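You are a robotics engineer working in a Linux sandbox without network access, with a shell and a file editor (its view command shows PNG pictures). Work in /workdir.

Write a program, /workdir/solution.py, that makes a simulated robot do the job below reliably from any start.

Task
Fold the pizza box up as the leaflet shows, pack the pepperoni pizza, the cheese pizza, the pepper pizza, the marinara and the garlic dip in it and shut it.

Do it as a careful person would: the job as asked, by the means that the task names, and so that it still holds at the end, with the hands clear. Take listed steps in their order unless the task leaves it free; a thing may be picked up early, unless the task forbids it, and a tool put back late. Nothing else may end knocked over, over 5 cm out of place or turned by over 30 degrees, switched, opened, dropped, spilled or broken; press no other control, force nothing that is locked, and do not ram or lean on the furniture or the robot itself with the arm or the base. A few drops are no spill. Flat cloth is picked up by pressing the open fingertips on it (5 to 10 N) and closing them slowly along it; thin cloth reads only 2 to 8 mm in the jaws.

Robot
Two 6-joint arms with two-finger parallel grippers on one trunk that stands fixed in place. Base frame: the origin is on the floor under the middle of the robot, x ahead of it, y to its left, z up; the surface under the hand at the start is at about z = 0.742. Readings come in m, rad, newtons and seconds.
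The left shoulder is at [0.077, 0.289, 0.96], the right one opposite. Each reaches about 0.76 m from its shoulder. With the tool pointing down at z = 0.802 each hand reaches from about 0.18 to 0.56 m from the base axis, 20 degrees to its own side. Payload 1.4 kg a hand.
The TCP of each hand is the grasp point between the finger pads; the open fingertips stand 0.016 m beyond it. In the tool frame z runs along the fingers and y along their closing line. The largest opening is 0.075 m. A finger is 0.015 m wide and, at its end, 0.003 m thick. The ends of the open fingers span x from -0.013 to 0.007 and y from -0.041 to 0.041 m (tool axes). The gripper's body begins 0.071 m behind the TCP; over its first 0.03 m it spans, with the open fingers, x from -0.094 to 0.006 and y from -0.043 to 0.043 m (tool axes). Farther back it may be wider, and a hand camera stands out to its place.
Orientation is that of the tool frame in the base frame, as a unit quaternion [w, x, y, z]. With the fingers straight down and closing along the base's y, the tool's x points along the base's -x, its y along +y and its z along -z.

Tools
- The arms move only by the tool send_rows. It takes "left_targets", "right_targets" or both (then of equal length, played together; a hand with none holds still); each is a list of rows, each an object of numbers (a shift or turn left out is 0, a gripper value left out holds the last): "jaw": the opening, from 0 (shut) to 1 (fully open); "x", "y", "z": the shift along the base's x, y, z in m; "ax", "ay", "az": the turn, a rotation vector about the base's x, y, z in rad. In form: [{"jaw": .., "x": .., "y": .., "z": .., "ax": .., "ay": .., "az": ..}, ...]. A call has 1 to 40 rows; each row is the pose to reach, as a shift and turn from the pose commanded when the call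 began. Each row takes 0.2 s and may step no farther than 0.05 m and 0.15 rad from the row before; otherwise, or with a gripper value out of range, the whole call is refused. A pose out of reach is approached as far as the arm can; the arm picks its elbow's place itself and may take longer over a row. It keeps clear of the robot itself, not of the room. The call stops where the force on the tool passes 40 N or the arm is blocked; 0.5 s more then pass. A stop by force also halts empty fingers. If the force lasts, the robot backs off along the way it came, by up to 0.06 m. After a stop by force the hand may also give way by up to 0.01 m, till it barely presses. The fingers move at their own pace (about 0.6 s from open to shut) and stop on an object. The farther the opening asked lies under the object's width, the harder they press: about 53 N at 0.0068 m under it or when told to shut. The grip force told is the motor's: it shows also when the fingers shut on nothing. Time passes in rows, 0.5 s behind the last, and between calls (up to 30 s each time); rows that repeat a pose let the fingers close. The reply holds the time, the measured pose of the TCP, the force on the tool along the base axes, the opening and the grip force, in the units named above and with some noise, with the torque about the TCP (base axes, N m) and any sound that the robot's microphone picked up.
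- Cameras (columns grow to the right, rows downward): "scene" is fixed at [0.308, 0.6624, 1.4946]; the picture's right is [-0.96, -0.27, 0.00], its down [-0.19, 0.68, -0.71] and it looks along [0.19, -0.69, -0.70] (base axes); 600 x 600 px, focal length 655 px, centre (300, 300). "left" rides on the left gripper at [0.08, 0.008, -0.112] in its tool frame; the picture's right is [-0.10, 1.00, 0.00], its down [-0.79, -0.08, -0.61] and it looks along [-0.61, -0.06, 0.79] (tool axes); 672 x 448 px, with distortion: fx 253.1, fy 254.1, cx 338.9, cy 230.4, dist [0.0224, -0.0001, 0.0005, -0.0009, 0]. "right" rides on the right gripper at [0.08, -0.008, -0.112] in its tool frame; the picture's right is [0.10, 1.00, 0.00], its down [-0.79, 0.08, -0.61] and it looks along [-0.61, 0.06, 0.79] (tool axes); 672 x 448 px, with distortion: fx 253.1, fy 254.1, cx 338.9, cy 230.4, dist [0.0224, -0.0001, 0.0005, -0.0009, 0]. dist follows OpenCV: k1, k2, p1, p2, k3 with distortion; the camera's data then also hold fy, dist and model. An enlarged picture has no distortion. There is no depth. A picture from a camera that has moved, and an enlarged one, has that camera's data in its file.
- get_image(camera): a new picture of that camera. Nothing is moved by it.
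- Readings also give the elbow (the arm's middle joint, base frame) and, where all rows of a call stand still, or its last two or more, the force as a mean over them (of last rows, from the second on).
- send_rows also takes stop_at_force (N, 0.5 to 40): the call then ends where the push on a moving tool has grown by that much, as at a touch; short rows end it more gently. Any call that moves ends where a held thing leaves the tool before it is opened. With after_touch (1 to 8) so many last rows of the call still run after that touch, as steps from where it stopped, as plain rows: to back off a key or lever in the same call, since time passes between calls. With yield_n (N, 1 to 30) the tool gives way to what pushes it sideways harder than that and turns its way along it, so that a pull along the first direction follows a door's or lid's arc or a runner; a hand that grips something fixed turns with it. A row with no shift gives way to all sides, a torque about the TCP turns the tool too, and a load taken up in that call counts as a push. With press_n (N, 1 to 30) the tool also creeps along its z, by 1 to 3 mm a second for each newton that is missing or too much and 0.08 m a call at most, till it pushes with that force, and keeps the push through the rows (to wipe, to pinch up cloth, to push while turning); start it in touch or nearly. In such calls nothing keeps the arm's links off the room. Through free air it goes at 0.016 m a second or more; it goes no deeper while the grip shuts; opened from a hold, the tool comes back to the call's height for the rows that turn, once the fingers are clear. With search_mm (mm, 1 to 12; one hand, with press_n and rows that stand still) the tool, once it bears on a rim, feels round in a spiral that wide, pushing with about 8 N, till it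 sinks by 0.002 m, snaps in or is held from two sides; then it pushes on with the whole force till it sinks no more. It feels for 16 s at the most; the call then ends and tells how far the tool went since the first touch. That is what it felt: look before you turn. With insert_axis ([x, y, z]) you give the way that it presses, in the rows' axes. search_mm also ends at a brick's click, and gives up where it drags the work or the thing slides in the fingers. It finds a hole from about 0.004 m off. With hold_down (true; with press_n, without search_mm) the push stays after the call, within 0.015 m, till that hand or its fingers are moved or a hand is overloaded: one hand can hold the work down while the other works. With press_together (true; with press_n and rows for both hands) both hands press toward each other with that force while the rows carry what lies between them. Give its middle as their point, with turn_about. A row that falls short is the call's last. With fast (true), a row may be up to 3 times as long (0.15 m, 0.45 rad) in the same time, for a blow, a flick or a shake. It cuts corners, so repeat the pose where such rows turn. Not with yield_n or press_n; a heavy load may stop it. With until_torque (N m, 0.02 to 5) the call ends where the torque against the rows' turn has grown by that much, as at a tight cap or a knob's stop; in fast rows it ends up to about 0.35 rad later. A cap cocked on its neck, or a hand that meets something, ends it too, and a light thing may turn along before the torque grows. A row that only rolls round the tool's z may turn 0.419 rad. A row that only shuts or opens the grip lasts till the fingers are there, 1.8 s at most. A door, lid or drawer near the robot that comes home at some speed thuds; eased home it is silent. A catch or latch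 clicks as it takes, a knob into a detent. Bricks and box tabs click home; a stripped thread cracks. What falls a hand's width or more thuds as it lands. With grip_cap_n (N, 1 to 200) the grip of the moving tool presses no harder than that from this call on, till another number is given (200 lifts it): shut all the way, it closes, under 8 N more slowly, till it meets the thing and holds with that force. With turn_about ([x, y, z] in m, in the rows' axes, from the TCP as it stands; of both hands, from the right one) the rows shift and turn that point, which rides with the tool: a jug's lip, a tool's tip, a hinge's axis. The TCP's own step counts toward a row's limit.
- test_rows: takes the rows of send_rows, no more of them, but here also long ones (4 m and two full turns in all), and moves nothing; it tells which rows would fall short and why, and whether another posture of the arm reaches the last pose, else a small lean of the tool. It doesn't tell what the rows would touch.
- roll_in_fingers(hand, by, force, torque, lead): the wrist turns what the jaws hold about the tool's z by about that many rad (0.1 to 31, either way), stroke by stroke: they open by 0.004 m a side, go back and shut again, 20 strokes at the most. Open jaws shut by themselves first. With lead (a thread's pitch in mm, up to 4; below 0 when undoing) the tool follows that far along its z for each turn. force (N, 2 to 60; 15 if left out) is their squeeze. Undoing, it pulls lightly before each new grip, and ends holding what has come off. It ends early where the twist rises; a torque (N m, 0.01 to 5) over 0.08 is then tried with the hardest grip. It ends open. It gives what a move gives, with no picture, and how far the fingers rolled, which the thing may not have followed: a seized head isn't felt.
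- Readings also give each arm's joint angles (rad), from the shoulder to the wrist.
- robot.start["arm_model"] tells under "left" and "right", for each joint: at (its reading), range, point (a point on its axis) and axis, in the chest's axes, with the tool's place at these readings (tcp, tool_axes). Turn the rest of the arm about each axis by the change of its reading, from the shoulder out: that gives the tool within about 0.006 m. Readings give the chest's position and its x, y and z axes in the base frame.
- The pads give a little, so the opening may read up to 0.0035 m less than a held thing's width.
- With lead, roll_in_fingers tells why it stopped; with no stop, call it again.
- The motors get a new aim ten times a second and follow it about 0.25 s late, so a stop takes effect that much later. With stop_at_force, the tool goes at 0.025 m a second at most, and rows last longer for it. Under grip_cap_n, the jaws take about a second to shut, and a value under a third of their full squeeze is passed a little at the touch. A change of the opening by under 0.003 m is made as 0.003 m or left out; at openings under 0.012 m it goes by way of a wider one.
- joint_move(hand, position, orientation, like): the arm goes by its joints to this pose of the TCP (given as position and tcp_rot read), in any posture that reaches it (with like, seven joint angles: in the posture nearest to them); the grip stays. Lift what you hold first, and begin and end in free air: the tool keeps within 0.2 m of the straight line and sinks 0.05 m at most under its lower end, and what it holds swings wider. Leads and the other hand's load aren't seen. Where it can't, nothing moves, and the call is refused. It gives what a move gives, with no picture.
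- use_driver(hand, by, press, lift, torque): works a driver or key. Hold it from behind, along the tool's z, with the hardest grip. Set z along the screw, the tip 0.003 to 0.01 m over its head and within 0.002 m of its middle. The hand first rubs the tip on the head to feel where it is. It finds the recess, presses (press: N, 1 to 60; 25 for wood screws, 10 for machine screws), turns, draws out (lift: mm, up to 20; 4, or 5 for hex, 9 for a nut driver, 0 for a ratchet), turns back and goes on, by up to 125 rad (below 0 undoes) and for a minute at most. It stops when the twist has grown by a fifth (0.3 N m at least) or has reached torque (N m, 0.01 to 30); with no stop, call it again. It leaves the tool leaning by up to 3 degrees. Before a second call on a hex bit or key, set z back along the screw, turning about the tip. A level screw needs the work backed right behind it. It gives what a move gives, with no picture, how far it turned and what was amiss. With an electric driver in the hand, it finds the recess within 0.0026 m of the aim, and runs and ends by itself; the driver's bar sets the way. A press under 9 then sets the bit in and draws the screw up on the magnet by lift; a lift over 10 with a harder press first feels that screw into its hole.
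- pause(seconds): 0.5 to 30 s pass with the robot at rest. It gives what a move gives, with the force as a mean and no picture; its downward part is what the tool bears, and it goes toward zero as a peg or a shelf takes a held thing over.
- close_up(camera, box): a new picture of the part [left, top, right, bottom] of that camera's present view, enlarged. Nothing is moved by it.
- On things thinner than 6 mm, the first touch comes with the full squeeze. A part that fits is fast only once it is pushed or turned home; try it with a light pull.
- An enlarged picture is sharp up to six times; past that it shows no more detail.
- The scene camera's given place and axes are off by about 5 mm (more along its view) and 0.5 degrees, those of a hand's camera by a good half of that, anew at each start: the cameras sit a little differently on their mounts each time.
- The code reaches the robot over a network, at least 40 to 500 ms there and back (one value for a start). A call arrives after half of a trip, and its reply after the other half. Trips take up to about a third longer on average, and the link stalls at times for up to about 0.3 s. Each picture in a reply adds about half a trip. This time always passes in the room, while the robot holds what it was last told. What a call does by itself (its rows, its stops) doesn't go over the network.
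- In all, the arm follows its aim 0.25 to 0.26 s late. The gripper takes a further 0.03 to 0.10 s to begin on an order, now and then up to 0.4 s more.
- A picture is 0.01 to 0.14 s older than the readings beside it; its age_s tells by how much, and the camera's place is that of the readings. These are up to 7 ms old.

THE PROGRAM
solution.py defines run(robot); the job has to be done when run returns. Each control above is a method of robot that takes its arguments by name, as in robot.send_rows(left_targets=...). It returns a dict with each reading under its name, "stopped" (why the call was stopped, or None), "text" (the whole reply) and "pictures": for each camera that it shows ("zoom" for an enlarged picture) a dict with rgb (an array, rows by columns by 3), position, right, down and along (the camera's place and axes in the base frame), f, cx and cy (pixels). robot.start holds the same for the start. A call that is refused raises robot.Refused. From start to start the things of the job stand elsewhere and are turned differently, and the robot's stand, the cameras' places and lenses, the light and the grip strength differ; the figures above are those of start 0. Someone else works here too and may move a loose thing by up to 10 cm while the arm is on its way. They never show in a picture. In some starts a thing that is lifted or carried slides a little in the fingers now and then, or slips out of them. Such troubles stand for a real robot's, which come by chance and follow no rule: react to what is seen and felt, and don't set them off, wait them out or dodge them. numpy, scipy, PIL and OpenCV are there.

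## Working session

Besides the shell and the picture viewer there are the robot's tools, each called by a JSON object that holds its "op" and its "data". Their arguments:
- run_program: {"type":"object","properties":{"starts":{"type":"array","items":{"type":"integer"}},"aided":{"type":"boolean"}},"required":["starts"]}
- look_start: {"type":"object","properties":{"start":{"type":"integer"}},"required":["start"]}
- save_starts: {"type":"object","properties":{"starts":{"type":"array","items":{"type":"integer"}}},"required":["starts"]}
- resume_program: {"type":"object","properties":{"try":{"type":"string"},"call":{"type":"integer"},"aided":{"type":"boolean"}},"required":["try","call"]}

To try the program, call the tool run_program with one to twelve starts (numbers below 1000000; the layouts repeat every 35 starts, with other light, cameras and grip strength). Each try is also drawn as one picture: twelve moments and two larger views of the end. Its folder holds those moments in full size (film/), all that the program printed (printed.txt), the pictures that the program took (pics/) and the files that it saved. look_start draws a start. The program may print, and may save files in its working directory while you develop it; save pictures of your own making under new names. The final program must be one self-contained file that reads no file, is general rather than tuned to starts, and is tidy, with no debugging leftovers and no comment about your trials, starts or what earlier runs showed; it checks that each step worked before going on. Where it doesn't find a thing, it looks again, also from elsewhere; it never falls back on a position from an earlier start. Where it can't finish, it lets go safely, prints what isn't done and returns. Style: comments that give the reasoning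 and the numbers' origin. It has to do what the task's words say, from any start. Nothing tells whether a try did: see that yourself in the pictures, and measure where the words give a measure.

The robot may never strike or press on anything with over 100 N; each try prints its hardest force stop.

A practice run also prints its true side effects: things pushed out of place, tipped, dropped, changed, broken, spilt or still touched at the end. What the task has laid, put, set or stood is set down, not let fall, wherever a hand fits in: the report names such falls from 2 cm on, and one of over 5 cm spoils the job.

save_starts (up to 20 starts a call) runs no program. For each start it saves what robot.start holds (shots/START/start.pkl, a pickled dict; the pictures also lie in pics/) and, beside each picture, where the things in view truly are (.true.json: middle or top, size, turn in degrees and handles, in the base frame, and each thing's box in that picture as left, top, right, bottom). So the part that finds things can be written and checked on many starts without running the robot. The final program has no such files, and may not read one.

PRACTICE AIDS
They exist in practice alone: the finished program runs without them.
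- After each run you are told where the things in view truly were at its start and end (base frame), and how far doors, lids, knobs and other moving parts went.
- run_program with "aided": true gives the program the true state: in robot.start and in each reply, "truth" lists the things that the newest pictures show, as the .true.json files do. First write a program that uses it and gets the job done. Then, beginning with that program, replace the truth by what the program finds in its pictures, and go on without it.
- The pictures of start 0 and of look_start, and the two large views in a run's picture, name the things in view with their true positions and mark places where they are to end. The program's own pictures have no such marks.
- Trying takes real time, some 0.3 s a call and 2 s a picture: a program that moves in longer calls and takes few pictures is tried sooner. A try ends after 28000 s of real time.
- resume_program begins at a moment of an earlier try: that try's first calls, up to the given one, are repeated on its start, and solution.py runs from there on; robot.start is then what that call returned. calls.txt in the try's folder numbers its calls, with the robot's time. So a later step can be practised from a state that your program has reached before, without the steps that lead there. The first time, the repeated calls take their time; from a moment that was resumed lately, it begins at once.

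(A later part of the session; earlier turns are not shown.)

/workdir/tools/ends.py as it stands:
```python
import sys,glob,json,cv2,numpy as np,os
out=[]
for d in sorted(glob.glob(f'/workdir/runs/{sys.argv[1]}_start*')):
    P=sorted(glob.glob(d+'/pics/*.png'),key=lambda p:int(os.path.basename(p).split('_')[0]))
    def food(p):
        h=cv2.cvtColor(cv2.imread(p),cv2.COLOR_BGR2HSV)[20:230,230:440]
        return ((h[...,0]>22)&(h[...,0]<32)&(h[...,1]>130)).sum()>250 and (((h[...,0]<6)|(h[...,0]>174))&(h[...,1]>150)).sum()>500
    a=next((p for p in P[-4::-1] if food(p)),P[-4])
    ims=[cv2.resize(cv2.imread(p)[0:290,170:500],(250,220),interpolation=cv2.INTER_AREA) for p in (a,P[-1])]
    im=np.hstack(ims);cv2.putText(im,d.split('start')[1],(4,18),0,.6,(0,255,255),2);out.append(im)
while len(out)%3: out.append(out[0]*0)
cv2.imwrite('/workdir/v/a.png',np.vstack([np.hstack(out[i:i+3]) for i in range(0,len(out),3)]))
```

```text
truly, parts that move: pizza box front wall turns from 90 (shut) to 0 (open) degrees: -0 at the start, -0.1 to 90.7 on the way, 89.4 at the end; pizza box left side turns from 90 (shut) to 0 (open) degrees: 0 at the start, 0 to 154.4 on the way, 89.4 at the end; pizza box wall top turns from 90 (shut) to 0 (open) degrees: -0 at the start, -0 to 93.8 on the way, 90.7 at the end; pizza box back wall turns from 90 (shut) to 0 (open) degrees: -0 at the start, -1.2 to 90.5 on the way, 87.5 at the end; pizza box left front ear turns from 90 (shut) to 0 (open) degrees: -0 at the start, -52.5 to 137.7 on the way, 89.6 at the end; pizza box inner wall turns from 90 (shut) to 0 (open) degrees: 0 at the start, 0 to 155 on the way, 88.4 at the end; pizza box right side turns from 90 (shut) to 0 (open) degrees: 0 at the start, 0 to 151.5 on the way, 89.6 at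 the end; pizza box right front ear turns from 90 (shut) to 0 (open) degrees: -0 at the start, -42.1 to 139.9 on the way, 89.6 at the end

start 174: the program ran to its end; ended at 2759 s after 781 calls; force stops 0; side effects: none; picture: runs/106_start174/film.png
truly, at the start (base frame, m): pizza box middle [0.399, -0.109, 0.75], turned -89.0 degrees; pepperoni pizza middle [0.538, 0.166, 0.766], turned -90.0 degrees; pizza box inside top [0.401, -0.109, 0.752], turned -89.0 degrees; cheese pizza middle [0.464, 0.167, 0.766], turned -88.0 degrees; pepper pizza middle [0.39, 0.168, 0.766], turned -91.0 degrees; marinara middle [0.319, 0.208, 0.767], turned -91.0 degrees; garlic dip middle [0.318, 0.128, 0.767], turned -91.0 degrees; pizza box wall top middle [0.27, -0.112, 0.75], turned to -0.0 degrees (shut 90.0, open 0.0); pizza box front wall middle [0.298, -0.111, 0.75], turned to -0.0 degrees (shut 90.0, open 0.0); pizza box inner wall middle [0.243, -0.112, 0.75], turned to 0.0 degrees (shut 90.0, open 0.0); pizza box left front ear middle [0.294, 0.005, 0.75], turned to -0.0 degrees (shut 90.0, open 0.0); orange t-shirt middle [0.345, 0.414, 0.775], its own corners (two of the hem, then the upper outer ends) [[0.367, 0.359, 0.755], [0.321, 0.385, 0.751], [0.379, 0.423, 0.75], [0.199, 0.416, 0.756]], the middle of its top edge [0.308, 0.455, 0.751], 20% lying open; wooden serving board middle [0.423, 0.167, 0.753], turned -91.0 degrees; pizza box left side middle [0.397, 0.008, 0.75], turned to 0.0 degrees (shut 90.0, open 0.0); pizza box right front ear middle [0.3, -0.227, 0.75], turned to -0.0 degrees (shut 90.0, open 0.0); pizza box right side middle [0.402, -0.225, 0.75], turned to 0.0 degrees (shut 90.0, open 0.0)
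truly, at the end (base frame, m): pizza box middle [0.352, -0.11, 0.75], turned -67.0 degrees; pizza box inside top [0.354, -0.109, 0.752], turned -67.0 degrees; folded orange t-shirt middle [0.296, -0.366, 0.78], turned -91.0 degrees; orange t-shirt middle [0.345, 0.414, 0.775], its own corners (two of the hem, then the upper outer ends) [[0.367, 0.359, 0.755], [0.321, 0.385, 0.751], [0.379, 0.423, 0.75], [0.199, 0.416, 0.756]], the middle of its top edge [0.308, 0.455, 0.751], 20% lying open; folded orange t-shirt middle [0.296, -0.373, 0.759], turned -94.0 degrees; pizza box right side middle [0.388, -0.194, 0.775], turned to 90.2 degrees (shut 90.0, open 0.0); pizza box right lid wing middle [0.39, -0.187, 0.779], turned to 94.2 degrees (shut 90.0, open 0.0); prize tray middle [0.523, -0.349, 0.764], turned -91.0 degrees; pizza box wall top middle [0.285, -0.139, 0.8], turned to 85.1 degrees (shut 90.0, open 0.0); crayons middle [0.542, 0.401, 0.759], turned -85.0 degrees; pizza box front wall middle [0.282, -0.14, 0.775], turned to 89.4 degrees (shut 90.0, open 0.0); pizza box inner wall middle [0.288, -0.137, 0.776], turned to 94.1 degrees (shut 90.0, open 0.0); pizza box lid flap middle [0.292, -0.136, 0.775], turned to 85.6 degrees (shut 90.0, open 0.0); yo-yo middle [0.55, 0.296, 0.765], turned -91.0 degrees; wooden serving board middle [0.423, 0.167, 0.753], turned -91.0 degrees; pizza box lid middle [0.359, -0.107, 0.797], turned to 94.1 degrees (shut 90.0, open 0.0)
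truly, parts that move: pizza box wall top turns from 90 (shut) to 0 (open) degrees: -0 at the start, -0.3 to 87.1 on the way, 85.1 at the end; pizza box front wall turns from 90 (shut) to 0 (open) degrees: -0 at the start, -0.4 to 90.7 on the way, 89.4 at the end; pizza box inner wall turns from 90 (shut) to 0 (open) degrees: 0 at the start, 0 to 155 on the way, 94.1 at the end; pizza box left front ear turns from 90 (shut) to 0 (open) degrees: -0 at the start, -49.8 to 136.7 on the way, 89.6 at the end; pizza box left side turns from 90 (shut) to 0 (open) degrees: 0 at the start, 0 to 153.6 on the way, 89.5 at the end; pizza box right front ear turns from 90 (shut) to 0 (open) degrees: -0 at the start, -36.6 to 139.8 on the way, 89.6 at the end; pizza box right side turns from 90 (shut) to 0 (open) degrees: 0 at the start, 0 to 150.2 on the way, 90.2 at the end; pizza box right back ear turns from 90 (shut) to 0 (open) degrees: 0 at the start, -37.1 to 153 on the way, 89.5 at the end
```

```bash
cd /workdir; cmp solution.py old/final_v22.py && echo final_in_place; python3 tools/ends.py 106 | tail -3; cat runs/106_*/printed.txt | grep -c "Not done"; grep -n "top" src/10_front.py | cut -c1-170 | tail -8
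```

```text
final_in_place
0
70:    ridge = width_of("front") + width_of("top")
77:        folds = dict(zip(("front", "top", "inner"), angles))
80:        corners = apply(panels["top"], [(-125.8, poise.along, -CARD / 2), (-132.5, poise.along, -CARD / 2)])
106:    cost, make = Planner(cell, hand, ("top", "inner", "front")).best(paths, limit=cell.TOO_TIGHT)
135:    hand, make = approach(cell, 420, 30, options, ("inner", "top", "front"), ["left"], held=ON_BASE)
148:    for name, angle in zip(("front", "top", "inner"), (89.5, 82, 97) if locked else (52, 31, 89)):
151:        belief.locked = {"front", "top", "inner", "left", "right", "left front ear", "right front ear"}
160:        return belief["top"] + belief["inner"]
```

View /workdir/v/a.png

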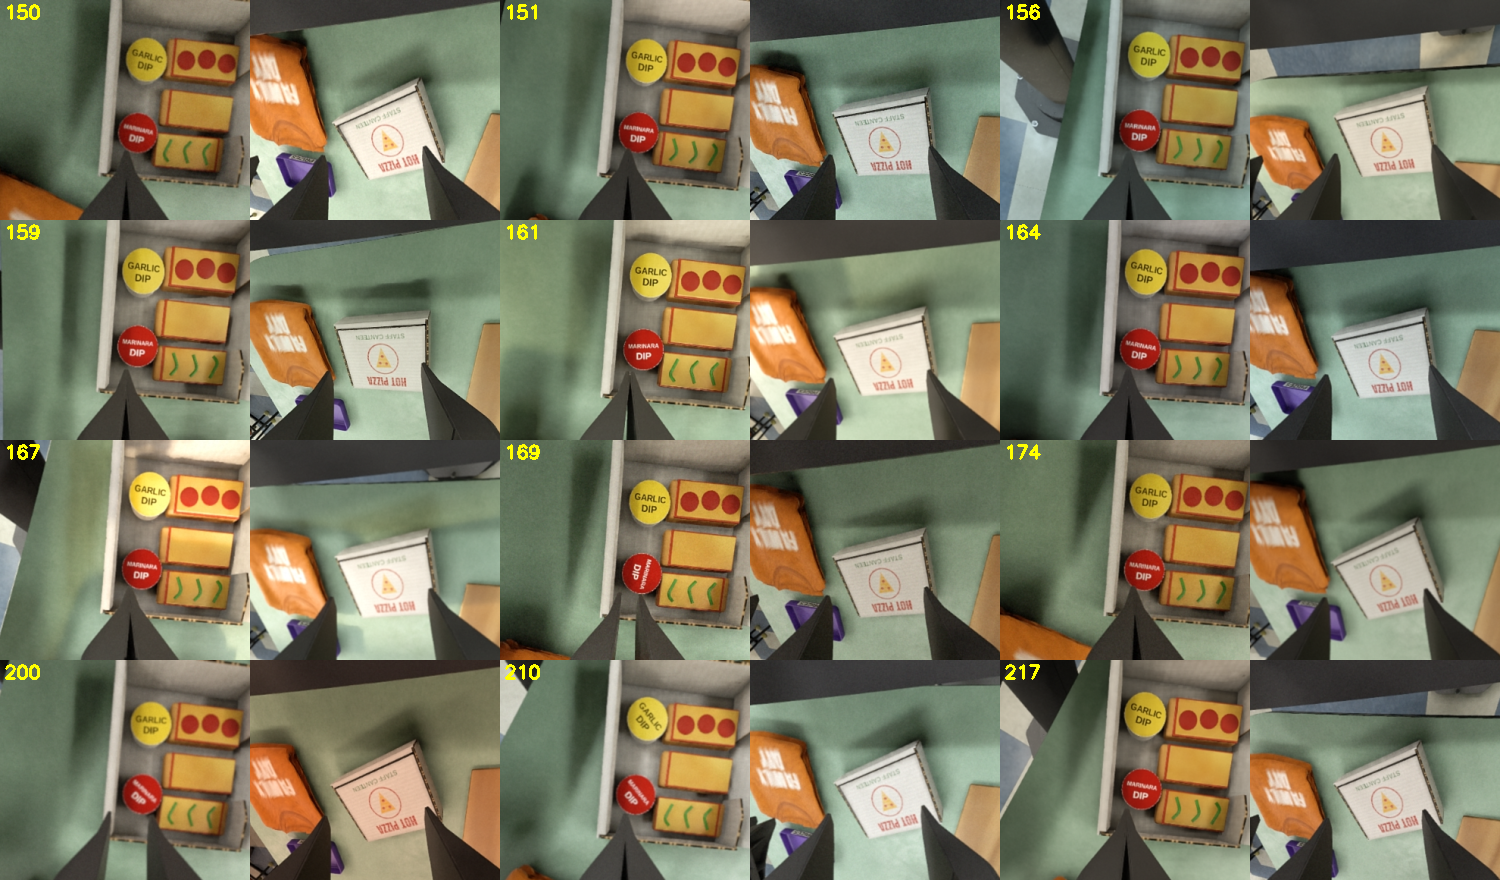

